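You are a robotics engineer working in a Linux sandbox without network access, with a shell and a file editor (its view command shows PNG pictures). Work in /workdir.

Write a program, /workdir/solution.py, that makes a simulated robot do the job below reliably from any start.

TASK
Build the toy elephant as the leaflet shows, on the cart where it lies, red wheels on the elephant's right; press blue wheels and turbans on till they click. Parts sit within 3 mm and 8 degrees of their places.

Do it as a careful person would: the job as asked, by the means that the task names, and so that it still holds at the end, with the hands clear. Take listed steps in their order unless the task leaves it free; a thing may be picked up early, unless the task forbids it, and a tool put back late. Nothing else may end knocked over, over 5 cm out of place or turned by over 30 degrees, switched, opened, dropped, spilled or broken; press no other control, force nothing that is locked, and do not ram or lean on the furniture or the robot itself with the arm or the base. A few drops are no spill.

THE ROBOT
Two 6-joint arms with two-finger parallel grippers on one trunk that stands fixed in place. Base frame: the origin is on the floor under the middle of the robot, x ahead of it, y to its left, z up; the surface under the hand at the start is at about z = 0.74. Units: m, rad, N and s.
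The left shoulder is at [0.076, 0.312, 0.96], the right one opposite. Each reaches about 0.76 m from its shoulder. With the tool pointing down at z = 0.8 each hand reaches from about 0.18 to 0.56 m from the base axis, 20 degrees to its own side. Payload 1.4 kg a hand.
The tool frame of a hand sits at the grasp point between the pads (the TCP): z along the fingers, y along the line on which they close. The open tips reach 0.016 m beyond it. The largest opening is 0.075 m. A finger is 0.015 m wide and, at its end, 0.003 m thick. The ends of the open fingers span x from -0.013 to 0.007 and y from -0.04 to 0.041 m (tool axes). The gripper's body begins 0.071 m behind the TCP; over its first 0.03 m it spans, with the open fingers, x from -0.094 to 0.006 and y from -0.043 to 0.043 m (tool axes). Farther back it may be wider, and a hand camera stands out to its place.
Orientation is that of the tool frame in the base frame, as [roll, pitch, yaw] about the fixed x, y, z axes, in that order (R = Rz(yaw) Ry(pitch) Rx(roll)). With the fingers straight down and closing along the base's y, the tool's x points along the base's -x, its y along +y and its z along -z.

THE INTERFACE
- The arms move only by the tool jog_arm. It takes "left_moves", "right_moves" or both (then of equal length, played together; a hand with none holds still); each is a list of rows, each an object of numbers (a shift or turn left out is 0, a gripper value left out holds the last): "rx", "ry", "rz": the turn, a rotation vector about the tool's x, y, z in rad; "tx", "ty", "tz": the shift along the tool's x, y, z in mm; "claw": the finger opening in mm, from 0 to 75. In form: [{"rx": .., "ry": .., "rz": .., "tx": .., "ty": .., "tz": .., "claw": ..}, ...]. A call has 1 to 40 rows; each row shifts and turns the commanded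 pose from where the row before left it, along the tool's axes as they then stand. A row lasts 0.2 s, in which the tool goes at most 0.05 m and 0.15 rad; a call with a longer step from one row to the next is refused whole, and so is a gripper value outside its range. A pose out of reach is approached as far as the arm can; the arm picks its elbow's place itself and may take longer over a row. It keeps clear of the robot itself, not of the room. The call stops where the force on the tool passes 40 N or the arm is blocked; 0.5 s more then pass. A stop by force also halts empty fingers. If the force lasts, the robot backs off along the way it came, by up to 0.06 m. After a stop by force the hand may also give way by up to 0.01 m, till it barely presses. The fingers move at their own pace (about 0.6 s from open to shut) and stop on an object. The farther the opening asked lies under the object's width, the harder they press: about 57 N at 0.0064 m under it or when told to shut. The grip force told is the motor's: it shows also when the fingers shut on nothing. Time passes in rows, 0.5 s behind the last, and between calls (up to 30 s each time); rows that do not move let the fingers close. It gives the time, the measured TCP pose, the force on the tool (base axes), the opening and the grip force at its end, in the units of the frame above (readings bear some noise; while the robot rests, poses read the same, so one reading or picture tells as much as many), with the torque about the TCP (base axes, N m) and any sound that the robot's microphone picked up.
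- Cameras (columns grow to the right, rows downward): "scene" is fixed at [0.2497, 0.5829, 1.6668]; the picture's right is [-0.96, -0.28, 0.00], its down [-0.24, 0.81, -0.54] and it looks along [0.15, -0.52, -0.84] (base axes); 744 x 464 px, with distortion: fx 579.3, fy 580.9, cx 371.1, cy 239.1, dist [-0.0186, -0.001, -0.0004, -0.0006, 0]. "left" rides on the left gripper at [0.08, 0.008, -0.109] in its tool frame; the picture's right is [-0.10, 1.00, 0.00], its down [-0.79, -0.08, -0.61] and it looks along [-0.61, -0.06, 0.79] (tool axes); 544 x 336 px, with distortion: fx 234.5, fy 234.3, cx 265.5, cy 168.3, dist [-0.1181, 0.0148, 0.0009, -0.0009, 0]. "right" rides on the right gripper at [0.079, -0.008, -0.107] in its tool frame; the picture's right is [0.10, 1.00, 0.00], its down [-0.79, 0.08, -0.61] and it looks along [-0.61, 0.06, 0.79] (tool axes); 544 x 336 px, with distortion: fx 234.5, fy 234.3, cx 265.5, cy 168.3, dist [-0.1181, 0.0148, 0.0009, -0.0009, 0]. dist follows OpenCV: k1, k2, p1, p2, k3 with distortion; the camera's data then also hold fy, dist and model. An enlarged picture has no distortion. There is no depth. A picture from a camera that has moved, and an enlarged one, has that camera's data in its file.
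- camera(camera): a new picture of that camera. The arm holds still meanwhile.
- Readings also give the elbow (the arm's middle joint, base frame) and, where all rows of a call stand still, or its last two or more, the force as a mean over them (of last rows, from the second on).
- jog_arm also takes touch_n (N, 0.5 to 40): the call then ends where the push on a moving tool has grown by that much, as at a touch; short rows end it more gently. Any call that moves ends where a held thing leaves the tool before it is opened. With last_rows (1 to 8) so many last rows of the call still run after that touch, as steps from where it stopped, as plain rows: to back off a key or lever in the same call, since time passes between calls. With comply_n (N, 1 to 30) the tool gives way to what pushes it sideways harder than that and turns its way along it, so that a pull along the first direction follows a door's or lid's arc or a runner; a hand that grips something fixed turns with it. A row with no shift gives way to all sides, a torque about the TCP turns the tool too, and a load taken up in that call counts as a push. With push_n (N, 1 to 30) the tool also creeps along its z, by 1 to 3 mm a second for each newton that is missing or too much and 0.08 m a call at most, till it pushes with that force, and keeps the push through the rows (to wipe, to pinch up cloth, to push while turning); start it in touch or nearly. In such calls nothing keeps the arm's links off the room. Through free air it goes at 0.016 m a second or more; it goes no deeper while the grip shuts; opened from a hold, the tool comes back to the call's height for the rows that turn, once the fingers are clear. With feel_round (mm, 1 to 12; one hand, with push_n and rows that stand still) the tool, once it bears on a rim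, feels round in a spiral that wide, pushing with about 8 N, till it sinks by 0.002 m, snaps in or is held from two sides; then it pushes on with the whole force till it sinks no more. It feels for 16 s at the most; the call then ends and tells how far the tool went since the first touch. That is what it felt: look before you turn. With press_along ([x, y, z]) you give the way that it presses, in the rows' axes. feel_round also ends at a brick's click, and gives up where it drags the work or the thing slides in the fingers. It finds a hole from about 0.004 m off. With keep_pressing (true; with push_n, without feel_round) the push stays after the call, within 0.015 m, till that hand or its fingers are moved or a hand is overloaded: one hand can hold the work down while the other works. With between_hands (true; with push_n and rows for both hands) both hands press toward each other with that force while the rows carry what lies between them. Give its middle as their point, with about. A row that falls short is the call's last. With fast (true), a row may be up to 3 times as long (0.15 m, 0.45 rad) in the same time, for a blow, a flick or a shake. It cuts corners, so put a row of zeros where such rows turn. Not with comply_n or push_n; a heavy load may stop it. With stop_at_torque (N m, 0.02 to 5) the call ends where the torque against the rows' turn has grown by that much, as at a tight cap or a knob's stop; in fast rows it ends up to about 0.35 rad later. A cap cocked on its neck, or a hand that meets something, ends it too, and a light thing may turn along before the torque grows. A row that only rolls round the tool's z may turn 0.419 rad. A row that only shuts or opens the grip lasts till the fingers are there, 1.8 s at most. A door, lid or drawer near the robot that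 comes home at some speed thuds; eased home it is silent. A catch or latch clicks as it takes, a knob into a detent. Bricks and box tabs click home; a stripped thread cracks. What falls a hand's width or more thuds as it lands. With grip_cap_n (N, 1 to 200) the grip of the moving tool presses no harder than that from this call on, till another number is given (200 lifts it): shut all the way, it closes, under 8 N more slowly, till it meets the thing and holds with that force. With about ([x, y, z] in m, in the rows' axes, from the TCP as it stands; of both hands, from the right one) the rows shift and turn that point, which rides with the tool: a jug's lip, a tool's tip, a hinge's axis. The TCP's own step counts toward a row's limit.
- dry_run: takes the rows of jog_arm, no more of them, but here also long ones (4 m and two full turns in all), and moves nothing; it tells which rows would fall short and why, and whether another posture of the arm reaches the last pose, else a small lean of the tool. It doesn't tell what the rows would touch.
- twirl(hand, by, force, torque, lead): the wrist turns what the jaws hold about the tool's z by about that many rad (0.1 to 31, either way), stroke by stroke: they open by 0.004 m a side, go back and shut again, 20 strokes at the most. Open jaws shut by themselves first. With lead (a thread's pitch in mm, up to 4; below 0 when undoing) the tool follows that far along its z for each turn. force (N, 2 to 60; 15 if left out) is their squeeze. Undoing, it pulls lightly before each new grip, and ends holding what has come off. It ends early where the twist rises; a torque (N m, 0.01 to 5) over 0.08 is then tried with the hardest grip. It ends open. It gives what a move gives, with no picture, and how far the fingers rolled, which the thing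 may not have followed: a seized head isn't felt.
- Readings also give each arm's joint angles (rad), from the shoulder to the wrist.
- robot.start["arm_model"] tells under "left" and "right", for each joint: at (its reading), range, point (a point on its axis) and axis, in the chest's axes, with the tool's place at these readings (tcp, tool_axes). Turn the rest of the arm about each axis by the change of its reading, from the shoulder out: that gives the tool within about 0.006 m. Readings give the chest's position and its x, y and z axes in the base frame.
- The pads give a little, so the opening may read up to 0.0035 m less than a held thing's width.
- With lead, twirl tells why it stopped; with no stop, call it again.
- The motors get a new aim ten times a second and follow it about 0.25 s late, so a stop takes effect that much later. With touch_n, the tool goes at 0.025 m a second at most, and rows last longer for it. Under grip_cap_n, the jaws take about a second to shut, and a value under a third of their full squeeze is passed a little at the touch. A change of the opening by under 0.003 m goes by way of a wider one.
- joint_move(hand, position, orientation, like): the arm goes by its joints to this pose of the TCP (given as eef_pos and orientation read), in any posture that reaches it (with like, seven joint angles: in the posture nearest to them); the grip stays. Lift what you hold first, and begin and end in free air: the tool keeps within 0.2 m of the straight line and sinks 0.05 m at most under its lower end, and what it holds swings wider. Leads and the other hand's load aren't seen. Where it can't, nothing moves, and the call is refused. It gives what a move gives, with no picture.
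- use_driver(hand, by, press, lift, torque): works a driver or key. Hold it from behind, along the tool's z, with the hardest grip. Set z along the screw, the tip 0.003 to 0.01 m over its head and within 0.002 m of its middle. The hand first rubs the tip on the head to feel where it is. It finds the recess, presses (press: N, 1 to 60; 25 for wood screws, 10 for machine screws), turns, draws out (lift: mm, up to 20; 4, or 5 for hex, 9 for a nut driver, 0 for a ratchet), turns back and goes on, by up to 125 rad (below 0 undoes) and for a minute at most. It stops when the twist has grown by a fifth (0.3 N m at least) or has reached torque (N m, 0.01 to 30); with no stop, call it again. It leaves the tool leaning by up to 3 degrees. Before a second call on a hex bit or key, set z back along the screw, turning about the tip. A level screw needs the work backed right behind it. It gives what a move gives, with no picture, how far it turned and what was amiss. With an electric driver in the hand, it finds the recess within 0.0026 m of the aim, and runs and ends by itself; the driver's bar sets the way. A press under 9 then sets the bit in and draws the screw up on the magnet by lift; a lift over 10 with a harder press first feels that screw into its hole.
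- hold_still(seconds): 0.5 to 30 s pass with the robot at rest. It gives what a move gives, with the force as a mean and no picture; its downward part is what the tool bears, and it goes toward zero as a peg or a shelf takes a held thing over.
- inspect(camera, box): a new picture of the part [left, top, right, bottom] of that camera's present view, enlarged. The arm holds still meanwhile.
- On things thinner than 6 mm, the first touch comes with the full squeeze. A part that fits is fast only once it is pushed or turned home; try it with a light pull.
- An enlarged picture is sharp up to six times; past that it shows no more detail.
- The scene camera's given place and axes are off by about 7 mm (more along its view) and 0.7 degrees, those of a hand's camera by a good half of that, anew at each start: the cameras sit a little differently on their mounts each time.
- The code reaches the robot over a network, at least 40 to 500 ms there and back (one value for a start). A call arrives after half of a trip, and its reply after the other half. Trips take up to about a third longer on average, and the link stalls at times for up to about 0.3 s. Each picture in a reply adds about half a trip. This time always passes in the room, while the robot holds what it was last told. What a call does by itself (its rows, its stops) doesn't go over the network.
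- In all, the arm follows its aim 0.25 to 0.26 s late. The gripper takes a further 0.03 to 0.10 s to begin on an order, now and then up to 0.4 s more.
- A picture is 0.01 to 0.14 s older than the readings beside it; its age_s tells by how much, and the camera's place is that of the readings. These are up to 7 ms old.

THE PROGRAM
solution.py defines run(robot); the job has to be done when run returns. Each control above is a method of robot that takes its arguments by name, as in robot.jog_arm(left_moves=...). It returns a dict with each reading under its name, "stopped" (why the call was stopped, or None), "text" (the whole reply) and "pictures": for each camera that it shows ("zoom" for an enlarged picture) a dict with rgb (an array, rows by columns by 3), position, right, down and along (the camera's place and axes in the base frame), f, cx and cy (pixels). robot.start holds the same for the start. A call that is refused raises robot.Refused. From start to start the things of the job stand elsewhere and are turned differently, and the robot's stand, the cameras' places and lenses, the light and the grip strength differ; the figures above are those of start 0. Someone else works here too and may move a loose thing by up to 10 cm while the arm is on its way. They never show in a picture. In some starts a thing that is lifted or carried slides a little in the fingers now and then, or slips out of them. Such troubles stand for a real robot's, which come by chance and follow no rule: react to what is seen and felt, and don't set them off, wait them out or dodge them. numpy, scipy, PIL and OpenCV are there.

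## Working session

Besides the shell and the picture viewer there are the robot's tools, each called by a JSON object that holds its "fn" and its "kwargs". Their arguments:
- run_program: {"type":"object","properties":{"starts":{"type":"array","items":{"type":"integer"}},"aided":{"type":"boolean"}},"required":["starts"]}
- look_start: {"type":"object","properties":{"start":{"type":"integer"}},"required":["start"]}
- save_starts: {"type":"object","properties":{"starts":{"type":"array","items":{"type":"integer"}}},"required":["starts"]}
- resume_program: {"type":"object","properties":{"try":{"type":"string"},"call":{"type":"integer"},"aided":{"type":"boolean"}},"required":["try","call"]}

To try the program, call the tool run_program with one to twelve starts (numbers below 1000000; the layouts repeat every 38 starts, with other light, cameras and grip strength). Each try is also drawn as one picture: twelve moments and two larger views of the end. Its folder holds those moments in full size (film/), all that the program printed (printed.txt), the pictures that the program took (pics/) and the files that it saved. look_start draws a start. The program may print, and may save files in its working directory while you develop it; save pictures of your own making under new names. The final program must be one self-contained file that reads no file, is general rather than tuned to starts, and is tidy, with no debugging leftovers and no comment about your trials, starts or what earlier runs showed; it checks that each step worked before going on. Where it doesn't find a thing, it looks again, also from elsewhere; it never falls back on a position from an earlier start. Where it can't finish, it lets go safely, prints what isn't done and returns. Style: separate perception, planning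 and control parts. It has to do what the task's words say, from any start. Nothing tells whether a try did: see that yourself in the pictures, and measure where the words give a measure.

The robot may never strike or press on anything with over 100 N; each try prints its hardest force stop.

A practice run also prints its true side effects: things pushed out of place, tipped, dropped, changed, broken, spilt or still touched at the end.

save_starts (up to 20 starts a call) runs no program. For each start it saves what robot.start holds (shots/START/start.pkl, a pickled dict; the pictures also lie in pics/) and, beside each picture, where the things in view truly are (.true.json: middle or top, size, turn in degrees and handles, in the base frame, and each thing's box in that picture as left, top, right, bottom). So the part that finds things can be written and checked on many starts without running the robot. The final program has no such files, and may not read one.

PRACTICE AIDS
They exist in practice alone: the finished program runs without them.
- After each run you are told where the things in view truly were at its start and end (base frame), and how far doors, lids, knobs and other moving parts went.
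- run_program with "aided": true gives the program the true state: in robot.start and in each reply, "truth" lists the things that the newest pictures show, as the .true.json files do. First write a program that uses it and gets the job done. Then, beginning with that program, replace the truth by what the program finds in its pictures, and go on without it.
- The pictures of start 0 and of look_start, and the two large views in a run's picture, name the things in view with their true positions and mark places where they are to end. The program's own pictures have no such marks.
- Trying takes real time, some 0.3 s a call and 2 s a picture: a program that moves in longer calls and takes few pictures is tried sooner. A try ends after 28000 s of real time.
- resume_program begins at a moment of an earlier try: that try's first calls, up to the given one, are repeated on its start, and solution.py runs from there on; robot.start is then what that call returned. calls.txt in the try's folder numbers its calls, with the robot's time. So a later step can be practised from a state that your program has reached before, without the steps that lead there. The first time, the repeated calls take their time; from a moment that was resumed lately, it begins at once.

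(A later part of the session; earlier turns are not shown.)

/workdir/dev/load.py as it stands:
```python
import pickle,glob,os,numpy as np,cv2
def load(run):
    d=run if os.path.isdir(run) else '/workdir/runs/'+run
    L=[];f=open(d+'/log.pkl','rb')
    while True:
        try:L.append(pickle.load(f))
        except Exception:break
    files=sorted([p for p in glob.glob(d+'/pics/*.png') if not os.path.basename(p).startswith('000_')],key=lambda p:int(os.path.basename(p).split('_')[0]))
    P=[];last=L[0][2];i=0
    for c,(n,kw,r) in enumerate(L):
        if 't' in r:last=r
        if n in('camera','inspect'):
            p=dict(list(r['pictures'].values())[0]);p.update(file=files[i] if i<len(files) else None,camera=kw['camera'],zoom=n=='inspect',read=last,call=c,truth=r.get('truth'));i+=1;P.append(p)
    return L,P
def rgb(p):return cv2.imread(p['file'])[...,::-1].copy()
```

```bash
cd /workdir && cat src/c_shapes.py
```

```text
# ======================================================================
# The kit: shapes of the parts and of the holders screwed to the table
# ======================================================================

def holder_shapes():
    """The cradle and the three racks, measured from the middle of the cradle's foot."""
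    cradle = [block(0, 0, 134.1, 59.4, 0, 39, "brown")]
    for side in (-1, 1):
        cradle += [block(0, 34.2 * side, 59.6, 11.5, 0, 48.4, "brown"),
                   block(0, 49.8 * side, 59.6, 20, 0, 5.3, "brown")]
    axle_rack = [block(-75, 200.1, 139.8, 111.8, 0, 11.5, "brown",
                       [oblong(x, 238, 42.6, 15.1) for x in (-115, -35)])]
    for x in (-115, -35):
        fork = [(-11.9, 12), (11.9, 12), (11.9, 29.8), (5.8, 29.8), (5.8, 22), (-5.8, 22), (-5.8, 29.8), (-11.9, 29.8)]
        axle_rack.append(cutout([np.add(fork, (x, 0))], 178.1, 188, "brown"))
    wheel_rack = [block(-75.1, -150, 139.8, 39.8, 0, 11.5, "brown",
                        [oblong(x, -150, 42.6, 15.1) for x in (-115, -35)])]
    ear_rack = [block(100.1, -215.2, 35.8, 149.8, 0, 15.4, "brown",
                      [oblong(100, -187, 8.4, 80), circle(100, -270.4, 5.1)])]
    return cradle, axle_rack, wheel_rack, ear_rack


def cart_shape():
    pockets = [oblong(33.2 * end, 0, 27.8, 29.7) for end in (-1, 1)]
    holes = [circle(113.1 * end, 0, 10.2) for end in (-1, 1)]
    shape = [block(0, 0, 256, 59.8, *layer) for layer in
             ((39, 43.1, "pine"), (43.1, 47.4, "pine", holes), (47.4, 53.1, "pine", holes + pockets))]
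    for x in (-80.1, 80.1):
        shape.append(cutout([oblong(x, 30.2, 25.5, 22), circle(x, 27.8, 6.6, 16)], -29.9, 29.9, "pine"))
        shape.append(cutout([circle(x, 27.8, 6.8, 16)], -28.8, 28.8, "pine"))
        shape.append(cutout([circle(x, 27.8, 5.7, 16)], -28.9, 28.9, "black"))
    return shape


def wheel_shape(paint, hub):
    face = [(11.9, 6.5, "yellow"), (16, 6.5, paint), (22.1, 6.5), (23.7, 4.9)]
    back = [(23.7, 4.9), (22.1, 6.5), (16, 6.5, "yellow"), (11.9, 6.5, paint), (hub, 6.5), (hub, -6.5)]
    return Lathe([(hub, -6.5, paint)] + [(r, -z, *rest) for r, z, *rest in face] + back)


def axle_shape():
    return [wheel_shape("red", 5.2),
            Lathe([(0, -6.5, "beech"), (5.2, -6.5), (5.2, 68.7), (3.5, 70.7), (3.5, 81), (2.6, 82.5), (0, 82.5)])]


def figure_shape(paint, peg):
    body = [(0, 0, paint), (8, 0), (8.8, 1), (8.8, 14.6, "yellow"), (8.8, 17.8, paint), (8.8, 20.8),
            (7.4, 25.5), (5.1, 28.5)]
    head = [(7.9 * np.cos(a), 35.7 + 7.9 * np.sin(a), "beech") for a in np.arange(-54, 91, 18) * DEG]
    if peg:
        head = head[:-2] + [(3.2, 43.3), (3.2, 46.5), (2.3, 47.4), (0, 47.4)]
    return [Lathe(body + head)]


def turban_shape():
    return [Lathe([(0, 5, "orange"), (3.2, 5), (3.2, 0), (8.6, 0), (10.4, 2.5), (10.4, 4.8, "white"),
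                   (10.4, 7.4, "orange"), (10.4, 10.4), (8, 13.5), (4, 15.6), (0, 16)])]


def parasol_shape():
    return [Lathe([(0, 0, "beech"), (3, 0), (4, 1), (4, 70)]),
            Lathe([(0, 70, "yellow"), (27.9, 70), (27.9, 74.1, "orange"), (19.8, 82.1), (17, 83.5),
                   (7, 88), (7, 100), (4.5, 102.7), (0, 102.7)])]


def elephant_shape():
    """Its origin lies on the ground between the feet; the trunk points along +x."""
    side = [(-45.7, 0), (-20.4, 0), (-20.4, 24), (-17.1, 29.5), (-12, 31.4), (12, 31.4), (17.1, 29.5), (20.4, 24), (20.4, 0),
            (45.7, 0), (45.7, 43), (49, 45.9), (64, 47.9), (70, 52.7), (72.5, 50), (72.2, 30), (74.6, 24),
            (81, 18.5), (87, 18), (94.2, 24), (95.5, 28), (90.5, 29.2), (86.5, 27.2), (84.3, 31),
            (84, 38), (93.3, 77), (91, 83), (84.4, 94), (81, 98.9), (74, 101.5), (54.1, 101.5),
            (54.1, 77.3), (46.1, 77.3), (46.1, 101.5), (38.3, 99.6), (32.4, 87.4), (-37, 87.4), (-42.5, 85.5),
            (-49.9, 74), (-53.7, 67), (-45.7, 34)]
    peg = np.vstack([np.c_[oblong(-4, 0, width, width), np.full(4, z)]
                     for width, z in ((9.1, 87), (9.1, 100.4), (6.8, 101.9))])
    tusk = [(62.3, 62.1), (66.2, 54.6), (80, 51.7), (89.8, 57.5), (77.9, 57.6)]
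    return [cutout([side], -13.9, 13.9, "grey"), Hull(peg, "beech"), cutout([tusk], -14.1, 14.1, "white"),
            cutout([circle(74.1, 81.8, 4.3, 12)], -14.1, 14.1, "white"),
            cutout([circle(74.1, 81.8, 2.1, 12)], -14.2, 14.2, "black")]


def ears_shape():
    half = [(14.9, 26.4), (14.9, 8.8), (21, 0), (31, 0), (38.5, 7), (42.3, 17), (45, 30), (46, 40),
            (42.9, 47.5), (36, 51.6), (29, 54.1), (21, 51.9), (10, 49.2), (4, 49.5)]
    return [cutout([half + [(-x, z) for x, z in half[::-1]]], -3.4, 3.4, "pink")]


def saddle_shape():
    half = [(14.7, 34.4), (14.7, 0), (19.5, 0), (19.5, 34.4)]
    walls = [Prism([np.multiply(half, (side, 1))], -26.9, 26.9, "red", pose(R=np.column_stack([Y, Z, X])))
             for side in (-1, 1)]
    return [block(0, 0, 53.8, 39, 34.4, 39.2, "red", [oblong(0, 0, 9.8, 9.8)])] + walls


def seat_shape():
    holes = [circle(-22.5, 0, 9.4), circle(22.5, 0, 9.4), circle(0, 0, 4.3, 16)]
    return [block(0, 0, 69.6, 33.7, 0, 8, "yellow", [oblong(0, 0, 10.4, 10.4)]),
            block(0, 0, 69.6, 33.7, 8, 9.7, "yellow"), block(0, 0, 69.6, 33.7, 9.7, 21.4, "yellow", holes)]


def finger_shape(side):
    """One finger in the tool's axes, its pad on the plane y = 0: the tip, the root and the slide."""
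    tip = [(5, 0, 16), (5.8, 1.9, 16), (-6.3, 0, 16), (-6.3, 1.9, 16), (6.5, 0, 14), (6.4, 2.5, 14)]
    neck = [(6, 0.7, -10), (6.5, 6.4, -10), (-28.5, 0.5, -10), (-29, 6.5, -10)]
    root = [(6.5, 3.6, -50), (7.4, 21.7, -50), (-69, 3.8, -50), (-69, 23.6, -50)]
    slide = box_corners((-94, 2, -67), (5, 23, -50))
    return [Hull(np.multiply(points, (1, side, 1)), padding=padding)
            for points, padding in ((tip + neck, 0), (neck + root, 0), (slide, 3))]


def hand_shape(side):
    """The palm, the motors behind it and the camera on its rod, in the tool's axes."""
    camera = apply(pose((80, 8 * side, -109), ry(-37.5 * DEG)), box_corners((-16, -16, -27), (16, 16, -1)))
    return [*PALM, rod((-44, 0, -90), (-44, 0, -198), 33), Hull(camera, padding=4), rod((-30, 0, -110), (88, 8 * side, -122), 9)]


PALM = [Hull(box_corners((-94, -43, -92), (6, 43, -64)), padding=3)]
HAND_EXTREMES = np.array([(5.5, 0, 16), (-6.3, 0, 16), (105, 0, -118), (93, 0, -100),
                          *product((-94, 5), (-25, 25), [-50]), *product((-94, 5), (-43, 43), [-64]), (-44, 0, -200)])
SIGHT = [rod((80, 0, -109), (8, 0, -6), 4)]
FINGERS = {side: finger_shape(side) for side in (-1, 1)}
LINKS = [[rod(60 * Z, 294 * Z, 41, "white")],
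         [rod(-30 * Z, 282 * Z, 41, "white"), Hull(box_corners((-54, -30, -30), (54, 68, 110)), padding=4)],
         [rod(-30 * Z, 104 * Z, 41), rod((0, 0, 68), (0, 102, 68), 38)]]
TRUNK = [Hull(box_corners((-90, -450, 790), (168, 450, 858))), rod((-40, 0, 850), (-40, 0, 1600), 55),
         *(rod((60, 300 * side, 850), (60, 300 * side, 1005), 88) for side in (-1, 1))]
LEAFLET = Hull(box_corners((0, -210, 0), (2, 210, 297)) @ ry(30 * DEG).T + 11 * Z, "paper")
LEAFLET_STAND = Hull(np.vstack([LEAFLET.corners, box_corners((-6, -210, 0), (190, 210, 1))]), padding=4)
NEIGHBOURS = [Hull(box_corners(*box)) for box in (
    ((-115, -470, 0), (-55, -408, 22)), ((-190, -800, 0), (300, -445, 66)), ((-190, 445, 0), (300, 800, 50)))]
NEIGHBOURS += [Hull(LEAFLET_STAND.corners + (195, 700 * side, 0)) for side in (-1, 1)]
WORK_AREA = np.array([(-240, -440), (340, 430)])
SPARE_AREA = np.array([(-212, -400), (252, 402)])


class Kind:
    """What is known of one sort of part.

    turns: how many turns about its z leave it looking the same (ROUND for a turned part).
    rests: the directions that point down when it lies on the table, the usual one first.
    pinches: (point, closing axis, width, cost) for each way that the fingers may close on it.
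    weight: in N, where it is enough to bend an arm.
    """

    def __init__(self, name, shape, paints, turns, rests, pinches, weight=0.0):
        self.name, self.shape, self.pinches, self.weight = name, shape, pinches, weight
        self.paints = [PAINT[paint] for paint in paints.split()]
        self.round = turns == ROUND
        self.symmetries = np.array([pose(R=rz(2 * np.pi * i / turns)) for i in range(turns)])
        self.points = surface_points(shape, 3)
        self.hulls = [Hull(solid.corners) for solid in shape]
        self.centre = (self.points.min(0) + self.points.max(0)) / 2
        if self.round:
            self.centre[:2] = 0
        self.radius = np.linalg.norm(self.points - self.centre, axis=1).max()
        self.rests = [self.resting(unit(down)) for down in rests]

    def nearest(self, T, other):
        """Of the poses that look the same as T, the one nearest to another."""
        R = T[:3, :3].T @ other[:3, :3]
        angle, period = np.arctan2(R[1, 0] - R[0, 1], R[0, 0] + R[1, 1]), 2 * np.pi / len(self.symmetries)
        return T @ pose(R=rz(angle if self.round else period * np.round(angle / period)))

    def rest_like(self, T):
        """The way of resting that is nearest to this pose."""
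        return max(self.rests, key=lambda rest: ((T @ self.symmetries)[:, 2, :3] @ rest[0][2, :3]).max())

    def resting(self, down):
        """Its pose on the table with its centre over the origin, and the angle after which that pose repeats."""
        R = np.eye(3) if down[2] < -0.999 else pointing(-down).T
        period = 2 * np.pi / (len(self.symmetries) if abs(down[2]) > 0.999 else 1)
        return pose(np.r_[-(R @ self.centre)[:2], -(self.points @ R[2]).min()], R), period


ROUND = 24
FIGURE_PINCHES = [(18 * Z, X, 17.6, 0), (9 * Z, X, 17.6, 0.3)]
CART = Kind("cart", cart_shape(), "pine", 2, [], [])
AXLE = Kind("axle", axle_shape(), "red", ROUND, [(0.966, 0, 0.26), -Z],
            [(16 * X, Z, 13, 0), (-3 * Z, X, 47.4, 2.5), (25 * Z, X, 10.4, 1)])
WHEEL = Kind("wheel", [wheel_shape("blue", 3.8)], "blue", ROUND, [-Z, X],
             [(z * Z, X, 47.4, cost) for z, cost in ((0, 0), (2.5, 0.1), (4.9, 0.3))])
ELEPHANT = Kind("elephant", elephant_shape(), "grey", 1, [-Z, Y, -Y],
                [((15, 0, 68), Y, 27.8, 0), ((-20, 0, 68), Y, 27.8, 1), ((65, 0, 78), Y, 27.8, 1),
                 ((-4, 0, 95), X, 9.1, 2), ((33, 0, 10), X, 25.3, 2)], weight=1.5)
EARS = Kind("ears", ears_shape(), "pink", 2, [Y],
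            [((0, 0, 40), Y, 6.8, 0), ((28, 0, 40), Y, 6.8, 0), ((36, 0, 34), Y, 6.8, 0.2),
             ((30, 0, 17), X, 27.5, 1), ((28, 0, 27), Z, 54, 1)])
SADDLE = Kind("saddle", saddle_shape(), "red", 2, [-Z, Z, Y, X],
              [(30 * Z, Y, 39, 0), (36 * Z, X, 53.8, 0.8), (12 * Z, Y, 39, 1), ((0, 17, 20), X, 53.8, 1)])
SEAT = Kind("seat", seat_shape(), "yellow", 2, [-Z, Z, Y, X],
            [(13 * Z, Y, 33.7, 0), ((20, 0, 13), Y, 33.7, 0.8), (11 * Z, Z, 21.4, 1), (13 * Z, X, 69.6, 2)])
RIDER = Kind("rider", figure_shape("blue", True), "blue", ROUND, [-Z, X], FIGURE_PINCHES)
GUARD = Kind("guard", figure_shape("green", False), "green", ROUND, [-Z, X], FIGURE_PINCHES)
TURBAN = Kind("turban", turban_shape(), "orange", ROUND, [-Z, X, Z], [(7 * Z, X, 20.8, 0), (8.5 * Z, X, 20.8, 0.4)])
PARASOL = Kind("parasol", parasol_shape(), "orange yellow", ROUND, [(0.777, 0, 0.629), (0.945, 0, -0.327)],
               [(26 * Z, X, 8, 0), (48 * Z, X, 8, 0), (72 * Z, X, 55.8, 0.5), (95 * Z, X, 14, 0.3)])
LOOSE_KINDS = (PARASOL, ELEPHANT, SADDLE, SEAT, RIDER, RIDER, GUARD, GUARD, TURBAN, TURBAN)

ACROSS = rx(np.pi / 2)
RACKED = [(AXLE, pose((x, 238, 27.6), ACROSS)) for x in (-115, -35)]
RACKED += [(WHEEL, pose((x, -150, 27.6), ACROSS)) for x in (-115, -35)]
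RACKED += [(EARS, pose((100, -187, 4), rz(np.pi / 2)))]


class Site:
    """A place in the toy: a part of this kind belongs at the pose T on the part at the site `base`.

    It goes in along `way`, by `depth` from where its point `lead` could first touch (both in its own axes).
    `play` is how far (mm, degrees) it can shift there, and `clicks` says that it has to be pressed home.
    It is let go `short` of its place where a finger would be caught.
    """

    def __init__(self, name, kind, base, T, depth, play, way=-Z, lead=0, clicks=False, short=0):
        self.name, self.kind, self.base, self.T, self.short = name, kind, base, T, short
        self.depth, self.play, self.way, self.lead, self.clicks = depth, play, way, lead * Z, clicks


def leaflet_steps():
    """The sites in the leaflet's order. The elephant faces the robot, which puts the red wheels on its right."""
    ends = (("front", -1), ("rear", 1))
    axles = [Site(f"{end} axle", AXLE, None, pose((80.1 * s, 37, 27.6), ACROSS), 75.5, ((0.6, 1, 0.6), 0.5), Z, 82.5,
                  short=13) for end, s in ends]
    wheels = [Site(f"{end} blue wheel", WHEEL, axle, pose(76.3 * Z), 12.7, (0.3, 1), lead=-6.5, clicks=True)
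              for (end, _), axle in zip(ends, axles)]
    elephant = Site("elephant", ELEPHANT, None, pose(47.9 * Z, rz(np.pi)), 5.7, (0.7, 0.6))
    ears = Site("ears", EARS, elephant, pose((50.1, 0, 52.1), rz(np.pi / 2)), 49.5, (0.6, 1.5), lead=26.4)
    saddle = Site("saddle", SADDLE, elephant, pose((-4, 0, 54.4)), 34.5, (0.4, 1), lead=15)
    seat = Site("seat", SEAT, elephant, pose((-4, 0, 94.2)), 8.5, (0.4, 2))
    riders = [Site(f"{end} rider", RIDER, seat, pose((-22.5 * s, 0, 9.9)), 12, (0.4, 0.7)) for end, s in ends[::-1]]
    turbans = [Site(f"{end} turban", TURBAN, rider, pose(42 * Z), 6, (0.3, 2), clicks=True)
               for (end, _), rider in zip(ends[::-1], riders)]
    parasol = Site("parasol", PARASOL, seat, pose(9.9 * Z), 12, (0.3, 2))
    guards = [Site(f"{end} guard", GUARD, None, pose((113.1 * s, 0, 43.2)), 10.2, (0.6, 0.7)) for end, s in ends[::-1]]
    return [*axles, *wheels, elephant, ears, saddle, seat, *riders, *turbans, parasol, *guards]


SITES = leaflet_steps()
```

```bash
cd /workdir && cat src/e_belief.py; cat dev/hooks.py; cat dev/ed.py; cat dev/tr.sh
```

```text
# ======================================================================
# Perception: one Gaussian belief over cameras, arms and parts
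# ======================================================================

def variances(shift, angle):
    """A pose covariance from spreads in mm and degrees (one number each, or one for each axis)."""
    return np.diag(np.r_[np.ones(3) * shift, np.ones(3) * angle * DEG] ** 2)


def both_turned(R):
    M = np.zeros((6, 6))
    M[:3, :3] = M[3:, 3:] = R
    return M


class Fixed:
    """Something whose pose in its parent is known."""

    def __init__(self, T, parent=None, shape=None):
        self.T, self.parent, self.shape = T, parent, shape

    def locate(self, x):
        """The pose in the base frame for the correction x, and its derivative."""
        return self.mounted(self.T, x)[:2]

    def mounted(self, T, x):
        if self.parent is None:
            return T, np.zeros((6, len(x))), np.eye(3)
        above, J = self.parent.locate(x)
        T = above @ T
        return T, carry(T[:3, 3] - above[:3, 3]) @ J, above[:3, :3]

    @property
    def pose(self):
        return self.T if self.parent is None else self.parent.pose @ self.T


class Frame(Fixed):
    """Something whose pose in its parent is being estimated."""

    def __init__(self, belief, T, covariance, parent=None, shape=None):
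        super().__init__(T, parent, shape)
        self.belief, self.slots = belief, belief.enrol(self, covariance)

    def put(self, T, covariance, parent):
        self.T, self.parent = T, parent
        self.belief.reset(self.slots, covariance)

    def hand_to(self, parent, covariance):
        """Makes it ride on another frame from where it is now."""
        self.put(inv(parent.pose) @ self.pose, covariance, parent)

    def loosen(self, covariance):
        self.belief.P[self.slots, self.slots] += covariance

    def locate(self, x):
        T, J, axes = self.mounted(nudged(self.T, x[self.slots]), x)
        J[:, self.slots] = both_turned(axes)
        return T, J

    def accept(self, x):
        self.T = nudged(self.T, x[self.slots])


class Linkage:
    """The end of an arm: where its joints are read to be, corrected by the errors being estimated.

    These are, six numbers each: the joints' offsets, the pose of the arm's base, the joints' give under load,
    their warp, which changes from one posture to another, and their play, which changes with every move.
    """

    LIKELY = np.r_[np.zeros(9), np.array([0, -0.85, 0, 0, 0.04, 0.03, 0.3, 0.4, 0]) * DEG, np.zeros(12)]
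    SPREAD = np.r_[np.array([0.6, 0.6, 0.7, 2.3, 1.6, 2.5]) * DEG, 9, 3, 3,
                   np.array([0.25, 0.35, 0.1, 0, 0.02, 0.08, 0.15, 0.2, 0,
                             0.02, 0.03, 0.04, 0.1, 0.1, 0.1, 0.06, 0.03, 0.04, 0.07, 0.07, 0.07]) * DEG]
    WARP, PLAY = np.arange(18, 24), np.arange(24, 30)
    BACKLASH = np.array([0.11, 0.02, 0, 0.02, 0.03, 0.04]) * DEG
    DROOP = np.array([0, 0, 0, 0.08, 0.1, 0]) * DEG

    def __init__(self, belief, kinematics):
        self.belief, self.kinematics = belief, kinematics
        self.errors, self.slots = self.LIKELY.copy(), belief.enrol(self, np.diag(self.SPREAD ** 2))
        self.q, self.load, self.slack, self.memo = np.zeros(6), np.zeros(6), np.zeros(6), None

    def read(self, q, sense):
        """Takes new joint readings; `sense` tells which way each joint last turned."""
        change = np.abs(q - self.q).max() / DEG
        self.fade(self.WARP, np.exp(-(change / 25) ** 2))
        self.fade(self.PLAY, np.exp(-change))
        self.q, self.load, self.slack, self.memo = q, self.kinematics.gravity(q), -self.BACKLASH * sense, None

    def fade(self, which, kept):
        slots, P = self.slots.start + which, self.belief.P
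        self.errors[which] *= kept
        P[slots] *= kept
        P[:, slots] *= kept
        P[slots, slots] += (1 - kept ** 2) * self.SPREAD[which] ** 2

    def loosen(self):
        """Allows for an unusual warp in the present posture."""
        slots = self.slots.start + self.WARP
        self.belief.P[slots, slots] += 6 * self.SPREAD[self.WARP] ** 2

    def base(self, errors):
        return shifted(turn(errors[9:12], self.kinematics.base), errors[6:9])

    def bend(self, errors, load):
        return errors[:6] + errors[12:18] * load + errors[self.WARP] + errors[self.PLAY] + self.DROOP * np.tanh(load / 0.05)

    def evaluate(self, errors):
        if self.memo is None or not np.array_equal(self.memo[0], errors):
            q, base = self.q + self.slack + self.bend(errors, self.load), self.base(errors)
            T, J = base @ self.kinematics.forward(q), both_turned(base[:3, :3]) @ self.kinematics.jacobian(q)
            self.memo = errors.copy(), T, np.hstack([J, carry(T[:3, 3] - self.kinematics.base), J * self.load, J, J])
        return self.memo[1:]

    def locate(self, x):
        J = np.zeros((6, len(x)))
        T, J[:, self.slots] = self.evaluate(self.errors + x[self.slots])
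        return T, J

    def accept(self, x):
        self.errors = self.errors + x[self.slots]

    @property
    def pose(self):
        return self.evaluate(self.errors)[0]


class Belief:
    """An iterated Kalman filter whose measurements are the edges of known shapes in pictures."""

    def __init__(self):
        self.P, self.members = np.zeros((0, 0)), []

    def enrol(self, member, covariance):
        slots = slice(len(self.P), len(self.P) + len(covariance))
        self.members.append(member)
        self.P = np.pad(self.P, (0, len(covariance)))
        self.reset(slots, covariance)
        return slots

    def reset(self, slots, covariance):
        self.P[slots], self.P[:, slots] = 0, 0
        self.P[slots, slots] = covariance

    def between(self, frame, other, x=None):
        """Both poses, and how `frame` moves as seen from `other` (in base axes) with the correction."""
        x = np.zeros(len(self.P)) if x is None else x
        (T, J), (eye, eye_J) = frame.locate(x), other.locate(x)
        return T, eye, J - carry(T[:3, 3] - eye[:3, 3]) @ eye_J

    def doubt(self, frame, other):
        J = self.between(frame, other)[2]
        return J @ self.P @ J.T

    def solve(self, x, factors):
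        """The best correction and its covariance, given (derivative, information, gradient) triples at x."""
        H = sum(J.T @ info @ J for J, info, _ in factors)
        b = sum(J.T @ pull for J, _, pull in factors) + H @ x
        used = np.flatnonzero(H.any(0))
        gain = self.P[:, used] @ np.linalg.inv(np.eye(len(used)) + H[np.ix_(used, used)] @ self.P[np.ix_(used, used)])
        P = self.P - gain @ H[used] @ self.P
        return gain @ b[used], (P + P.T) / 2

    def predict(self, pictures, present, wanted, x):
        """(frame, outline, derivative) for each of the wanted frames that each picture should show."""
        placed = [(frame.shape, frame.locate(x)[0]) for frame in present]
        indices = [present.index(frame) for frame in wanted]
        views = []
        for picture in pictures:
            for i, outline in Stage(picture, picture.mount.locate(x)[0], placed).outlines(indices).items():
                views.append((present[i], outline, self.between(present[i], picture.mount, x)[2]))
        return views

    def roughly(self, picture, present, group, x, P):
        """A factor from a coarse search for a group of frames that move as one, or None if not called for."""
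        views = self.predict([picture], present, group, x)
        if not views:
            return None
        _, main, J = max(views, key=lambda view: len(view[1].points))
        if main.doubt(J @ P @ J.T) < max(2.5, 1.2 * main.scale):
            return None
        pivot = main.T[:3, 3]
        step, score = best_nudge([o for _, o, _ in views], pivot, J @ P @ J.T)
        slopes = np.vstack([o.jacobian @ carry(o.T[:3, 3] - pivot) / (1.5 + 0.5 * o.scale) for _, o, _ in views])
        info = 6 * slopes.T @ slopes / len(slopes)
        return (J, info, info @ (step + J @ x)) if score > 0.12 else None

    def fit(self, pictures, present, wanted, searches=()):
        """Fits the pictures without changing the belief; `searches` lists (picture, frames) for coarse searches."""
        x, P, hints, views = np.zeros(len(self.P)), self.P, [], []
        for picture, group in searches:
            hint = self.roughly(picture, present, group, x, P)
            if hint is not None:
                hints.append(hint)
                x, P = self.solve(0 * x, hints)
        for _ in range(4):
            views = self.predict(pictures, present, wanted, x)
            if not views:
                return Fit(0 * x, self.P.copy(), views)
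            start, widths = x, [min(o.doubt(J @ P @ J.T), 10) + o.noise for _, o, J in views]
            for (_, o, _), width in zip(views, widths):
                o.search(3 * width + 2)
            for shrink in (1.5, 1, 0.7, 0.45, 0.3, 0.2, 0.1):
                x, P = self.solve(x, [(J, *o.evidence(J @ (x - start), shrink * width))
                                      for (_, o, J), width in zip(views, widths)])
            moved = np.outer(x - start, x - start)
            if max(o.doubt(J @ moved @ J.T) / (1 + 0.5 * o.scale) for _, o, J in views) < 1.5:
                break
            P = P + 0.1 * moved
        sound = [(J, *o.evidence(J @ (x - start), 0)) for _, o, J in views if o.support > 0.38]
        return Fit(*self.solve(x, sound), views) if sound else Fit(0 * x, self.P.copy(), views)

    def adopt(self, fit):
        self.P = fit.P
        for member in self.members:
            member.accept(fit.x)


class Fit:
    def __init__(self, x, P, views):
        self.x, self.P, self.views = x, P, views

    def outlines(self, *frames):
        return [o for frame, o, _ in self.views if frame in frames]

    def count(self, *frames):
        return sum(len(o.points) for o in self.outlines(*frames))

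    def support(self, *frames):
        """The share of these frames' predicted edges that the pictures bear out."""
        return sum(o.support * len(o.points) for o in self.outlines(*frames)) / max(self.count(*frames), 1)

    def accord(self, *frames):
        """Like the support, but each picture has its say, and one that dissents weighs heavily."""
        says = [(len(o.points) / (len(o.points) + 30), o.support) for o in self.outlines(*frames)]
        return sum(say * np.sqrt(support) for say, support in says) / max(sum(say for say, _ in says), 0.01)

    def best_support(self, frame):
        """The support in the one picture that bears the frame out best."""
        return max((o.support / (1 + 5 / len(o.points)) for o in self.outlines(frame)), default=0)

import time as _time, traceback as _tb, functools as _ft
np.set_printoptions(precision=1, suppress=True, linewidth=200)
class _G: depth=0; calls=0; t=0; truth=[]; n=0; b=None; t0=_time.time(); pics=True; last=None
_G.out=open('trace.txt','w')
def _say(*a): print(f'[{_G.calls}]'+' '*_G.depth,*a,flush=True,file=_G.out)
_print=print
def print(*a,**k):
    if not k:_say('##',*a)
    else:_print(*a,**k)
def _name(a):
    if isinstance(a,Part): return a.kind.name
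    if isinstance(a,(Hand,Site,Camera)): return a.name
    if isinstance(a,Stance): return f'<{a.hand.name} c{a.cost:.1f} z{a.tool[:3,2].round(2).tolist()} x{a.tool[:3,0]} at{a.tool[:3,3]} o{a.opening:.0f}{" askew"*int(a.askew)}>'
    if isinstance(a,Transfer): return f'<{a.part.kind.name} {a.cost:.1f} to {a.place.site.name if a.place.site else a.place.T[:3,3]}>'
    if isinstance(a,(bool,np.bool_,int,float,type(None))): return f'{a:.1f}' if isinstance(a,float) else str(a)
    return '.'
def _trace(cls,name,after=None,before=True):
    f=getattr(cls,name)
    def g(self,*a,**k):
        if before:_say(name,*map(_name,a))
        _G.depth+=1
        try:r=f(self,*a,**k)
        finally:_G.depth-=1
        if after:
            s=after(self,r,*a)
            if s is not None:_say(f' {name} ->',s)
        return r
    setattr(cls,name,g)
_TN={'axle':'axle','wheel':'blue wheel','elephant':'wooden elephant'}
def _err(p):
    c=[np.array(t['centre'])*1e3 for t in _G.truth if 'centre' in t and t['name'].endswith(_TN.get(p.kind.name,p.kind.name))]
    return min((p.centre-x for x in c),key=norm) if c else ''
def _sheet(tag,w,pictures):
    if not _G.pics or not pictures:return
    views=w.belief.predict(pictures,w.present(),w.things()+[f for h in w.hands.values() for f in (h,*h.fingers)],np.zeros(len(w.belief.P)));ims=[]
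    for pic in pictures:
        im=np.clip(pic.rgb,0,255).astype(np.uint8).copy()
        for f,o,J in views:
            if o.picture is pic:
                o.search(3);o.evidence(np.zeros(6),0)
                for u,k in zip(o.pixels,o.weights):cv2.circle(im,tuple(int(v) for v in np.round(u*16)),14,(0,255,0) if k>.5 else (255,0,255),-1,cv2.LINE_AA,4)
        ims.append(cv2.resize(im,(im.shape[1]*380//im.shape[0],380),interpolation=cv2.INTER_AREA))
    _G.n+=1;cv2.imwrite(f'v{_G.calls:04d}_{tag}.jpg',np.hstack(ims)[...,::-1],[1,88])
_fit=World.fit
def _fit2(self,*a,**k):
    _G.last=_fit(self,*a,**k);_G.fits.append(_G.last);del _G.fits[:-6];return _G.last
_G.fits=[];World.fit=_fit2
def _followed(w,r,p,pics,*a):
    _sheet(p.kind.name,w,pics)
    d=np.sqrt(np.abs(np.diag(w.belief.doubt(p,w.bench))))
    return f"{p.kind.name} {r} "+' / '.join(' '.join(f'{o.picture.mount.name[0]}{o.support:.2f}x{len(o.points)}' for o in f.outlines(p)) for f in _G.fits)+f' err{_err(p)} sd{d[:3].round(2).tolist()}'+(f' inhand{p.T[:3,3]}{p.T[:3,2].round(3).tolist()} w{p.parent.opening:.1f}' if isinstance(p.parent,Hand) else '')
def _observed(w,r,pics):
    _sheet('obs',w,pics);return f'{pics[0].mount.name} {r.support(*w.things()):.2f}x{r.count(*w.things())} cart{_err(w.cart)}'
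def _state(i,r,*a):
    m=i.miss();return f'{_name(r)} {a[0]:.1f} d={i.distance():.1f} lat{m-i.way*(m@i.way)} F{np.array(_G.reply[i.hand.name+"_contact_force"])}'
_follow=World.follow
def _follow2(w,p,pics,strays,guesses=()):
    _G.fits.clear()
    if pics:_dump(f's{_G.calls:04d}',dict(world=get_state(w),part=w.belief.members.index(p),calls=[q.call for q in pics],strays=strays,guesses=guesses,truth=_G.truth))
    return _follow(w,p,pics,strays,guesses)
World.follow=_follow2
_pinit=Picture.__init__
def _pinit2(s,*a):_pinit(s,*a);s.call=_G.calls
Picture.__init__=_pinit2
def _dump(n,d):
    import gzip,os
    os.makedirs('snap',exist_ok=True);_pk.dump(d,gzip.open(f'snap/{n}.gz','wb',1))
_advance=Builder.advance
def _advance2(b,site):
    _dump(f'a{_G.calls:04d}',dict(world=get_state(b.world),arms={h.name:{k:v for k,v in vars(a).items() if isinstance(v,np.ndarray)} for h,a in b.drive.arms.items()}))
    _say('ADVANCE',site.name,f't={_G.reply["t"]:.0f} real={_time.time()-_G.t0:.0f} cpu={_time.process_time():.0f}');return _advance(b,site)
Builder.advance=_advance2
_trace(World,'follow',_followed,False);_trace(World,'observe',_observed,False)
_trace(World,'find',lambda w,r,p,pic,*a:f'{p.kind.name} {r} {pic.mount.name} {_err(p) if r else ""} {p.centre if r else ""} up{p.pose[2,2]:.2f}',False)
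_trace(World,'align',lambda w,r,fr,pic:f'{r} {pic.mount.name} {pic.mount.T[:3,3]} leaflet {w.leaflet.T[:3,3]}',False)
_trace(Planner,'next_carry',lambda s,r,*a:_name(r))
_trace(Planner,'route',lambda s,r,h,*a:(f'{h.name} {r.leaving} {r.arriving}' if r.leaving.any() or r.arriving.any() else None) if r else 'NO PATH',False)
_trace(Lookout,'view',lambda s,r,h,p,*a:f'{h.name} {r} {h.camera.pose[:3,3]-p}',False)
for _n in ('take','bring','set_down','insert','back'):_trace(Fitter,_n)
for _n in ('settle','feed','stir','lean'):_trace(Insertion,_n,_state,False)
def _sits(b,r,site):
    if p:=b.world.part_at(site):
        m=gap(p.pose,p.kind.nearest(b.world.goal(site),p.pose));return f'{site.name} {b.misfit(site):.2f} {m[:3]} {m[3:]/DEG}'
    return 'LOST'
_trace(Builder,'inspect',_sits,False);_trace(Fitter,'put_back')
class _Spy(Logged):
    def _w(s,n,kw,r):
        Logged._w(s,n,kw,r);_G.calls+=n!='start'
        if r.get('truth') and (n in('camera','inspect')):_G.truth=r['truth']+[t for t in _G.truth if t['name'] not in {u['name'] for u in r['truth']}]
        if 't' in r:_G.reply=r
        for l in r['text'].split('\n'):
            if not l.startswith(('left_','right_','t:','chest','truth','taken','left joints','right joints')) and 'of its own' not in l:_say('!!',l[:300])
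_run=run
def run(robot):
    try:_run(_Spy(robot))
    except Exception:_say('EXC',_tb.format_exc()[-500:])
    _print(*[l for l in open('trace.txt') if '##' in l or 'EXC' in l][-6:],end='',sep='');_say('END robot time',_G.reply['t'],'cpu',round(_time.process_time()))
def sub(f,a,b,n=1):
    import glob
    f=glob.glob('/workdir/src/'+f+'_*.py')[0] if len(f)==1 else f
    s=open(f).read();assert s.count(a)>=1,('missing',f,a);assert n==0 or s.count(a)==n,('count',s.count(a),a);open(f,'w').write(s.replace(a,b))
def between(f,a,b,new):
    import glob
    f=glob.glob('/workdir/src/'+f+'_*.py')[0] if len(f)==1 else f
    s=open(f).read();i=s.index(a);j=s.index(b,i+1) if b else len(s);open(f,'w').write(s[:i]+new+s[j:])
#!/bin/bash
# tr.sh RUN from to [width]
awk -v a=$2 -v b=$3 '/^\[/{n=substr($1,2)+0; if(n>=a&&n<=b)print}' /workdir/runs/$1/trace.txt | sed -E "s/ +/ /g; s/\[ /[/g" | cut -c1-${4:-200}
```

```bash
cd /workdir && sed -n 1,188p src/a_geometry.py
```

```text
"""Builds the toy elephant on its cart with two arms.

Perception lays the edges of the kit's known shapes on the pictures and keeps one belief about the cameras, the
arms' errors and the parts. Planning picks grips, regrasps and paths that are in reach and clear. Control moves
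the soft arms by that belief, and the builder checks each step of the leaflet before it takes the next.
"""
from collections import Counter
from contextlib import suppress
from functools import cache, cached_property, reduce
from itertools import pairwise, product

import cv2
import numpy as np
from scipy.sparse.csgraph import dijkstra
from scipy.spatial import ConvexHull, cKDTree
from scipy.spatial.transform import Rotation

# ======================================================================
# Geometry and kinematics (lengths in mm, angles in rad)
# ======================================================================

X, Y, Z = np.eye(3)
DEG = np.pi / 180
TABLE = 740.0
HANDS = ("left", "right")
SIDE = {"left": 1.0, "right": -1.0}


def unit(v):
    v = np.asarray(v, float)
    return v / np.maximum(np.linalg.norm(v, axis=-1, keepdims=True), 1e-12)


def norm(v):
    return float(np.linalg.norm(v))


def wrap(angle):
    return (angle + np.pi) % (2 * np.pi) - np.pi


def rot(vector):
    return cv2.Rodrigues(np.asarray(vector, float))[0]


def rotvec(R):
    return Rotation.from_matrix(R).as_rotvec()


def pose(p=(0, 0, 0), R=None):
    T = np.eye(4)
    T[:3, 3] = p
    if R is not None:
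        T[:3, :3] = R
    return T


def turn(vector, about=(0, 0, 0)):
    R = rot(vector)
    return pose(about - R @ np.asarray(about, float), R)


def inv(T):
    return pose(-T[:3, :3].T @ T[:3, 3], T[:3, :3].T)


def apply(T, points):
    return np.asarray(points, float) @ T[:3, :3].T + T[:3, 3]


def shifted(T, shift):
    return pose(shift) @ T


def nudged(T, step):
    """T moved by step[:3] and turned by step[3:] about its own origin, in the parent's axes."""
    return pose(T[:3, 3] + step[:3], rot(step[3:]) @ T[:3, :3])


def gap(A, B):
    """The step that nudges B onto A."""
    return np.r_[A[:3, 3] - B[:3, 3], rotvec(A[:3, :3] @ B[:3, :3].T)]


def apart(A, B):
    """About how far the points of a small part lie apart between two poses."""
    return norm(gap(A, B) * np.repeat([1, 30], 3))


def tool_axes(along, camera_side):
    """Tool orientation with the fingers pointing `along` and the camera toward `camera_side`."""
    z = unit(along)
    x = unit(camera_side - z * (z @ camera_side))
    return np.column_stack([x, np.cross(z, x), z])


def pointing(along):
    """Some orientation whose z axis lies along this direction."""
    return tool_axes(along, X if abs(unit(along)[0]) < 0.9 else Z)


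def rz(a):
    c, s = np.cos(a), np.sin(a)
    return np.array([[c, -s, 0], [s, c, 0], [0, 0, 1.0]])


def ry(a):
    c, s = np.cos(a), np.sin(a)
    return np.array([[c, 0, s], [0, 1.0, 0], [-s, 0, c]])


def rx(a):
    c, s = np.cos(a), np.sin(a)
    return np.array([[1.0, 0, 0], [0, c, -s], [0, s, c]])


class Kinematics:
    """Closed-form kinematics of one arm; six joint angles, as read without the idle third one."""

    LOW = np.array([-2.583, -1.535, 0.5, -1.535, 0.035, -2.059])
    HIGH = np.array([3.019, 2.059, 3.054, 1.535, 3.106, 2.059])
    UPPER, FORE, FORE_BEND = 264.0, np.hypot(245, 60), np.arctan2(60, 245)
    WRIST, REACH, OFFSET = 74.0, 166.3, 44.0
    FLANGE = np.array([[0, 0, 1.0], [0, 1, 0], [-1, 0, 0]])

    def __init__(self, hand):
        self.side = SIDE[hand]
        self.base = np.array([60.0, 300 * self.side, 960])

    def chain(self, q):
        """Tool pose, a point on each joint's axis, and the axes."""
        s = self.side
        R1 = rz(-s * q[0])
        shoulder = self.base + 20 * R1[:, 0]
        elbow = shoulder + self.UPPER * (R1 @ ry(q[1]))[:, 2]
        pitch = q[1] + q[2] - np.pi / 2
        fore = elbow + self.FORE * (R1 @ ry(pitch - self.FORE_BEND))[:, 0]
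        R4 = R1 @ ry(pitch + q[3])
        wrist = fore + self.WRIST * R4[:, 0]
        R = R4 @ rz(s * (q[4] - np.pi / 2)) @ rx(-s * q[5]) @ self.FLANGE
        T = pose(wrist + self.REACH * R[:, 2] + self.OFFSET * R[:, 0], R)
        points = np.array([self.base, shoulder, elbow, fore, wrist, wrist])
        axes = np.array([-s * Z, R1[:, 1], R1[:, 1], R1[:, 1], s * R4[:, 2], -s * R[:, 2]])
        return T, points, axes

    def forward(self, q):
        return self.chain(q)[0]

    def jacobian(self, q):
        T, points, axes = self.chain(q)
        return np.vstack([np.cross(axes, T[:3, 3] - points).T, axes.T])

    def gravity(self, q):
        """The torque (N m) that the arm's own weight puts on each joint."""
        T, points, axes = self.chain(q)
        centres = np.array([points[1:3].mean(0), points[2:4].mean(0), *(points[4] + np.outer((0, 35, 85), T[:3, 2]))])
        weights = np.outer((1.47, 0.98, 0.47, 0.4, 0.5), -9.81e-3 * Z)
        return np.array([axes[j] @ np.cross(centres - points[j], weights)[max(j - 1, 0):].sum(0) for j in range(6)])

    def inverse(self, T):
        """Joint angles for one tool pose or many; the arm comes out straight where a pose is too far."""
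        s = self.side
        w = T[..., :3, 3] - self.REACH * T[..., :3, 2] - self.OFFSET * T[..., :3, 0] - self.base
        yaw = np.arctan2(w[..., 1], w[..., 0])
        cos, sin = np.cos(yaw)[..., None], np.sin(yaw)[..., None]
        ahead, aside = cos * T[..., 0, :3] + sin * T[..., 1, :3], cos * T[..., 1, :3] - sin * T[..., 0, :3]
        pitch = np.arctan2(-T[..., 2, 2], ahead[..., 2])
        swing = np.arcsin(np.clip(aside[..., 2], -1, 1))
        roll = np.arctan2(aside[..., 0], aside[..., 1])
        r = np.hypot(w[..., 0], w[..., 1]) - 20 - self.WRIST * np.cos(pitch)
        h = w[..., 2] + self.WRIST * np.sin(pitch)
        bend = np.arccos(np.clip((r * r + h * h - self.UPPER ** 2 - self.FORE ** 2) / (2 * self.UPPER * self.FORE), -1, 1))
        shoulder = np.arctan2(r, h) - np.arctan2(self.FORE * np.sin(bend), self.UPPER + self.FORE * np.cos(bend))
        elbow = bend + self.FORE_BEND
        wrist = wrap(pitch - shoulder - elbow + np.pi / 2)
        return np.stack([-s * yaw, shoulder, elbow, wrist, np.pi / 2 + s * swing, -s * roll], -1)

    def margin(self, q):
        """How far the joints stay inside their ranges; below 0 the pose is out of reach."""
        return np.minimum(q - self.LOW, self.HIGH - q).min(-1)

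    def limited(self, q, margin):
        return np.clip(q, self.LOW + margin, self.HIGH - margin)

    def sweep(self, q, other):
        """About how far the fastest point of the hand travels between two sets of joint angles."""
        motion = self.jacobian((q + other) / 2) @ (other - q)
        return norm(motion[:3]) + 140 * norm(motion[3:])
```

```bash
cd /workdir && ls runs | head -50; dev/tr.sh $(ls runs | grep '^025.*_2$\|^025.*start2$' | head -1) 425 460 220
```

```text
022_start0
022_start10
022_start17
022_start2
022_start4
022_start5
022_start8
022_start9
023_start1
023_start11
023_start12
023_start13
023_start14
023_start15
023_start16
023_start18
023_start3
023_start6
023_start7
023_start8
025_start0
025_start1
025_start10
025_start13
025_start16
025_start17
025_start19
025_start2
025_start4
025_start5
025_start8
025_start9
[430] follow -> seat True l0.59x141 r0.80x146 s0.71x160 / l0.54x150 r0.76x129 s0.67x160 err[-4.7 -0.3 0.5] sd[0.1, 0.14, 0.12]
[430] inspect -> seat 0.21 [-0.7 -0.1 -0.1] [-0. 0.2 -0. ]
[430] ADVANCE rear rider t=623 real=862 cpu=92
[431] next_carry rear rider None .
[431] next_carry -> <rider 1.3 to rear rider>
[431] take rider <left c0.0 z[0.15, 0.09, -0.99] x[0.8 0.5 0.2] at[453.2 -67.9 771.2] o36>
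[436] follow -> rider True l0.77x93 l0.69x54 / l0.76x94 l0.69x52 err[-4.6 -1. 0.1] sd[0.14, 0.13, 0.04]
[441] follow -> rider True l0.72x98 / l0.74x100 err[-4.8 -0.7 0.1] sd[0.22, 0.22, 0.05]
[447] ## Setback at the rear rider: the hand doesn't get to its pose
[452] follow -> axle False err[-4.5 -0.2 1.1] sd[0.6, 1.0, 0.6]
[453] view -> left True [-134.8 -112.5 177.6]
[455] follow -> axle True s0.92x160 l0.73x11 / s0.92x160 l0.78x12 err[-4.7 0.1 1.2] sd[0.12, 0.15, 0.19]
[455] inspect -> front axle 0.10 [-0.4 -0. 0.2] [0.2 -0. 0.2]
[456] follow -> axle True s0.89x160 / s0.90x160 err[-4.5 -0.1 0.9] sd[0.25, 0.43, 0.47]
[456] inspect -> rear axle 0.19 [-0.4 0.5 0.2] [0.2 -0. 0.1]
[457] follow -> wheel True l0.80x160 / l0.79x160 err[-5.5 -0.4 1.1] sd[0.23, 0.16, 0.28]
[457] inspect -> front blue wheel 0.05 [0.1 -0. -0. ] [-0. -0. -0.1]
[458] follow -> wheel True l0.66x160 / l0.64x160 err[-4.4 -0.6 0.7] sd[0.38, 0.15, 0.27]
[458] inspect -> rear blue wheel 0.05 [-0. 0.1 0.1] [-0.4 0. -0.1]
[460] follow -> elephant True l0.79x97 s0.79x160 / l0.81x98 s0.78x160 err[-3.9 -1.1 0.6] sd[0.12, 0.18, 0.13]
[460] inspect -> elephant 0.11 [0.2 -0.1 0.3] [0.1 -0.1 -0.1]
```

```bash
cd /workdir/dev && cat calls.py; python calls.py 025_start2 left 431 449
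```

```text
from load import *
import sys
np.set_printoptions(precision=1,suppress=True,linewidth=200)
L,P=load(sys.argv[1]);h=sys.argv[2]
for c in range(int(sys.argv[3]),int(sys.argv[4])+1):
    n,kw,r=L[c]
    if n=='jog_arm' and h+'_moves' in kw:
        rows=kw[h+'_moves']
        print(c,len(rows),np.array([sum(x.get(k,0) for x in rows) for k in('tx','ty','tz')]),np.array(r[h+'_eef_pos'])*1e3,np.degrees(r[h+'_joint angles'] if h+'_joint angles' in r else r[h+'_joints'])[[0,1,3,4,5,6]],r[h+'_contact_force'],r[h+'_gripper_width'],[ (t['centre'],t.get('yaw'),t.get('tilt')) for t in r.get('truth') or [] if len(sys.argv)>5 and sys.argv[5] in t['name']])
433 31 [-137.7   -6.7  119.1] [451.4 -78.9 821.1] [ 51.2  65.3  42.7  66.1  98.6 -96.7] [-1.5, 4.9, -0.2] 0.0517 []
434 2 [0 0 0] [451.8 -79.3 821.1] [ 51.2  65.3  42.7  66.   98.6 -96.9] [-1.9, 2.8, 0.0] 0.0358 []
437 1 [-2.6  2.7 -2.8] [451.2 -83.1 823.3] [ 51.5  65.9  41.1  66.7  98.3 -96.5] [3.8, -6.4, 0.3] 0.0358 []
438 5 [-1.1 -3.8 23. ] [450.8 -82.  802.2] [ 51.5  66.5  44.8  62.4  98.7 -96. ] [-0.2, 0.0, -0.1] 0.0358 []
439 6 [-4.7 -1.7 25.4] [449.4 -82.2 775. ] [ 51.6  68.7  46.6  58.8  98.5 -96.2] [-5.8, 8.1, 0.1] 0.0358 []
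440 1 [ 3.3  4.4 -7.9] [451.9 -82.2 777.2] [ 51.4  68.5  46.6  58.6  98.4 -96.3] [-2.9, 3.0, 0.0] 0.0358 []
442 1 [ 0.7 -1.9  0.8] [451.2 -81.1 775.9] [ 51.4  68.   48.   57.6  98.5 -96.3] [-2.8, 5.8, 1.5] 0.0358 []
443 1 [-1.4 -1.6  4. ] [452.4 -82.2 778.6] [ 51.4  68.   47.4  58.   98.5 -96.3] [1.5, -1.7, 0.5] 0.0358 []
444 1 [-0.3 -1.3  1.2] [451.9 -81.8 778.2] [ 51.3  68.2  46.9  58.5  98.4 -96.3] [-1.5, 2.5, 0.3] 0.0358 []
445 1 [ 0.6  0.4 -0.5] [452.1 -82.8 778.2] [ 51.4  68.3  46.8  58.4  98.4 -96.3] [3.2, -4.9, -0.5] 0.0358 []
446 1 [ 0.4 -1.2  0.6] [450.2 -80.4 773.7] [ 51.4  68.3  47.6  58.1  98.5 -96.3] [3.3, -4.0, 0.2] 0.0358 []
447 1 [ 2.3  3.3 -5.6] [455.1 -84.2 785.1] [ 51.2  68.2  45.5  59.3  98.4 -96.4] [4.5, -6.5, -0.5] 0.0358 []
448 2 [-0.4  4.5 -5.6] [456.1 -86.8 788.3] [ 51.3  68.5  44.1  60.1  98.4 -96.4] [3.7, -5.5, -0.6] 0.0358 []
449 2 [0 0 0] [455.  -85.2 784.5] [ 51.3  68.6  44.7  59.8  98.4 -96.4] [0.7, -2.8, 0.1] 0.0407 []
```

```bash
cd /workdir/dev && cat t34.py; cat load.py
```

```text
from snap import *
import sys
r=Replay(sys.argv[1]);name=sys.argv[2]
np.set_printoptions(precision=1,suppress=True,linewidth=200)
h=r.w.hands[name];T=tool_reading(r.L[0][2],name)
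for c,(n,kw,rep) in enumerate(r.L):
    if name+'_moves' not in kw:continue
    for row in kw[name+'_moves']:
        T=T@pose([row.get(k,0) for k in('tx','ty','tz')],rot(np.radians(np.degrees([row.get(k,0) for k in("rx","ry","rz")]).round(2))))
    R=tool_reading(rep,name)
    if int(sys.argv[3])<=c<=int(sys.argv[4]) and (c<210 or c>610 or c%40==0 or len(sys.argv)>5):
        g=gap(R,T);print(c,g[:3],np.degrees(g[3:]),np.degrees(h.kinematics.inverse(R)-h.kinematics.inverse(T)),np.degrees(h.kinematics.inverse(T)))
import pickle,glob,os,numpy as np,cv2
def load(run):
    d=run if os.path.isdir(run) else '/workdir/runs/'+run
    L=[];f=open(d+'/log.pkl','rb')
    while True:
        try:L.append(pickle.load(f))
        except Exception:break
    files=sorted([p for p in glob.glob(d+'/pics/*.png') if not os.path.basename(p).startswith('000_')],key=lambda p:int(os.path.basename(p).split('_')[0]))
    P=[];last=L[0][2];i=0
    for c,(n,kw,r) in enumerate(L):
        if 't' in r:last=r
        if n in('camera','inspect'):
            p=dict(list(r['pictures'].values())[0]);p.update(file=files[i] if i<len(files) else None,camera=kw['camera'],zoom=n=='inspect',read=last,call=c,truth=r.get('truth'));i+=1;P.append(p)
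    return L,P
def rgb(p):return cv2.imread(p['file'])[...,::-1].copy()
```

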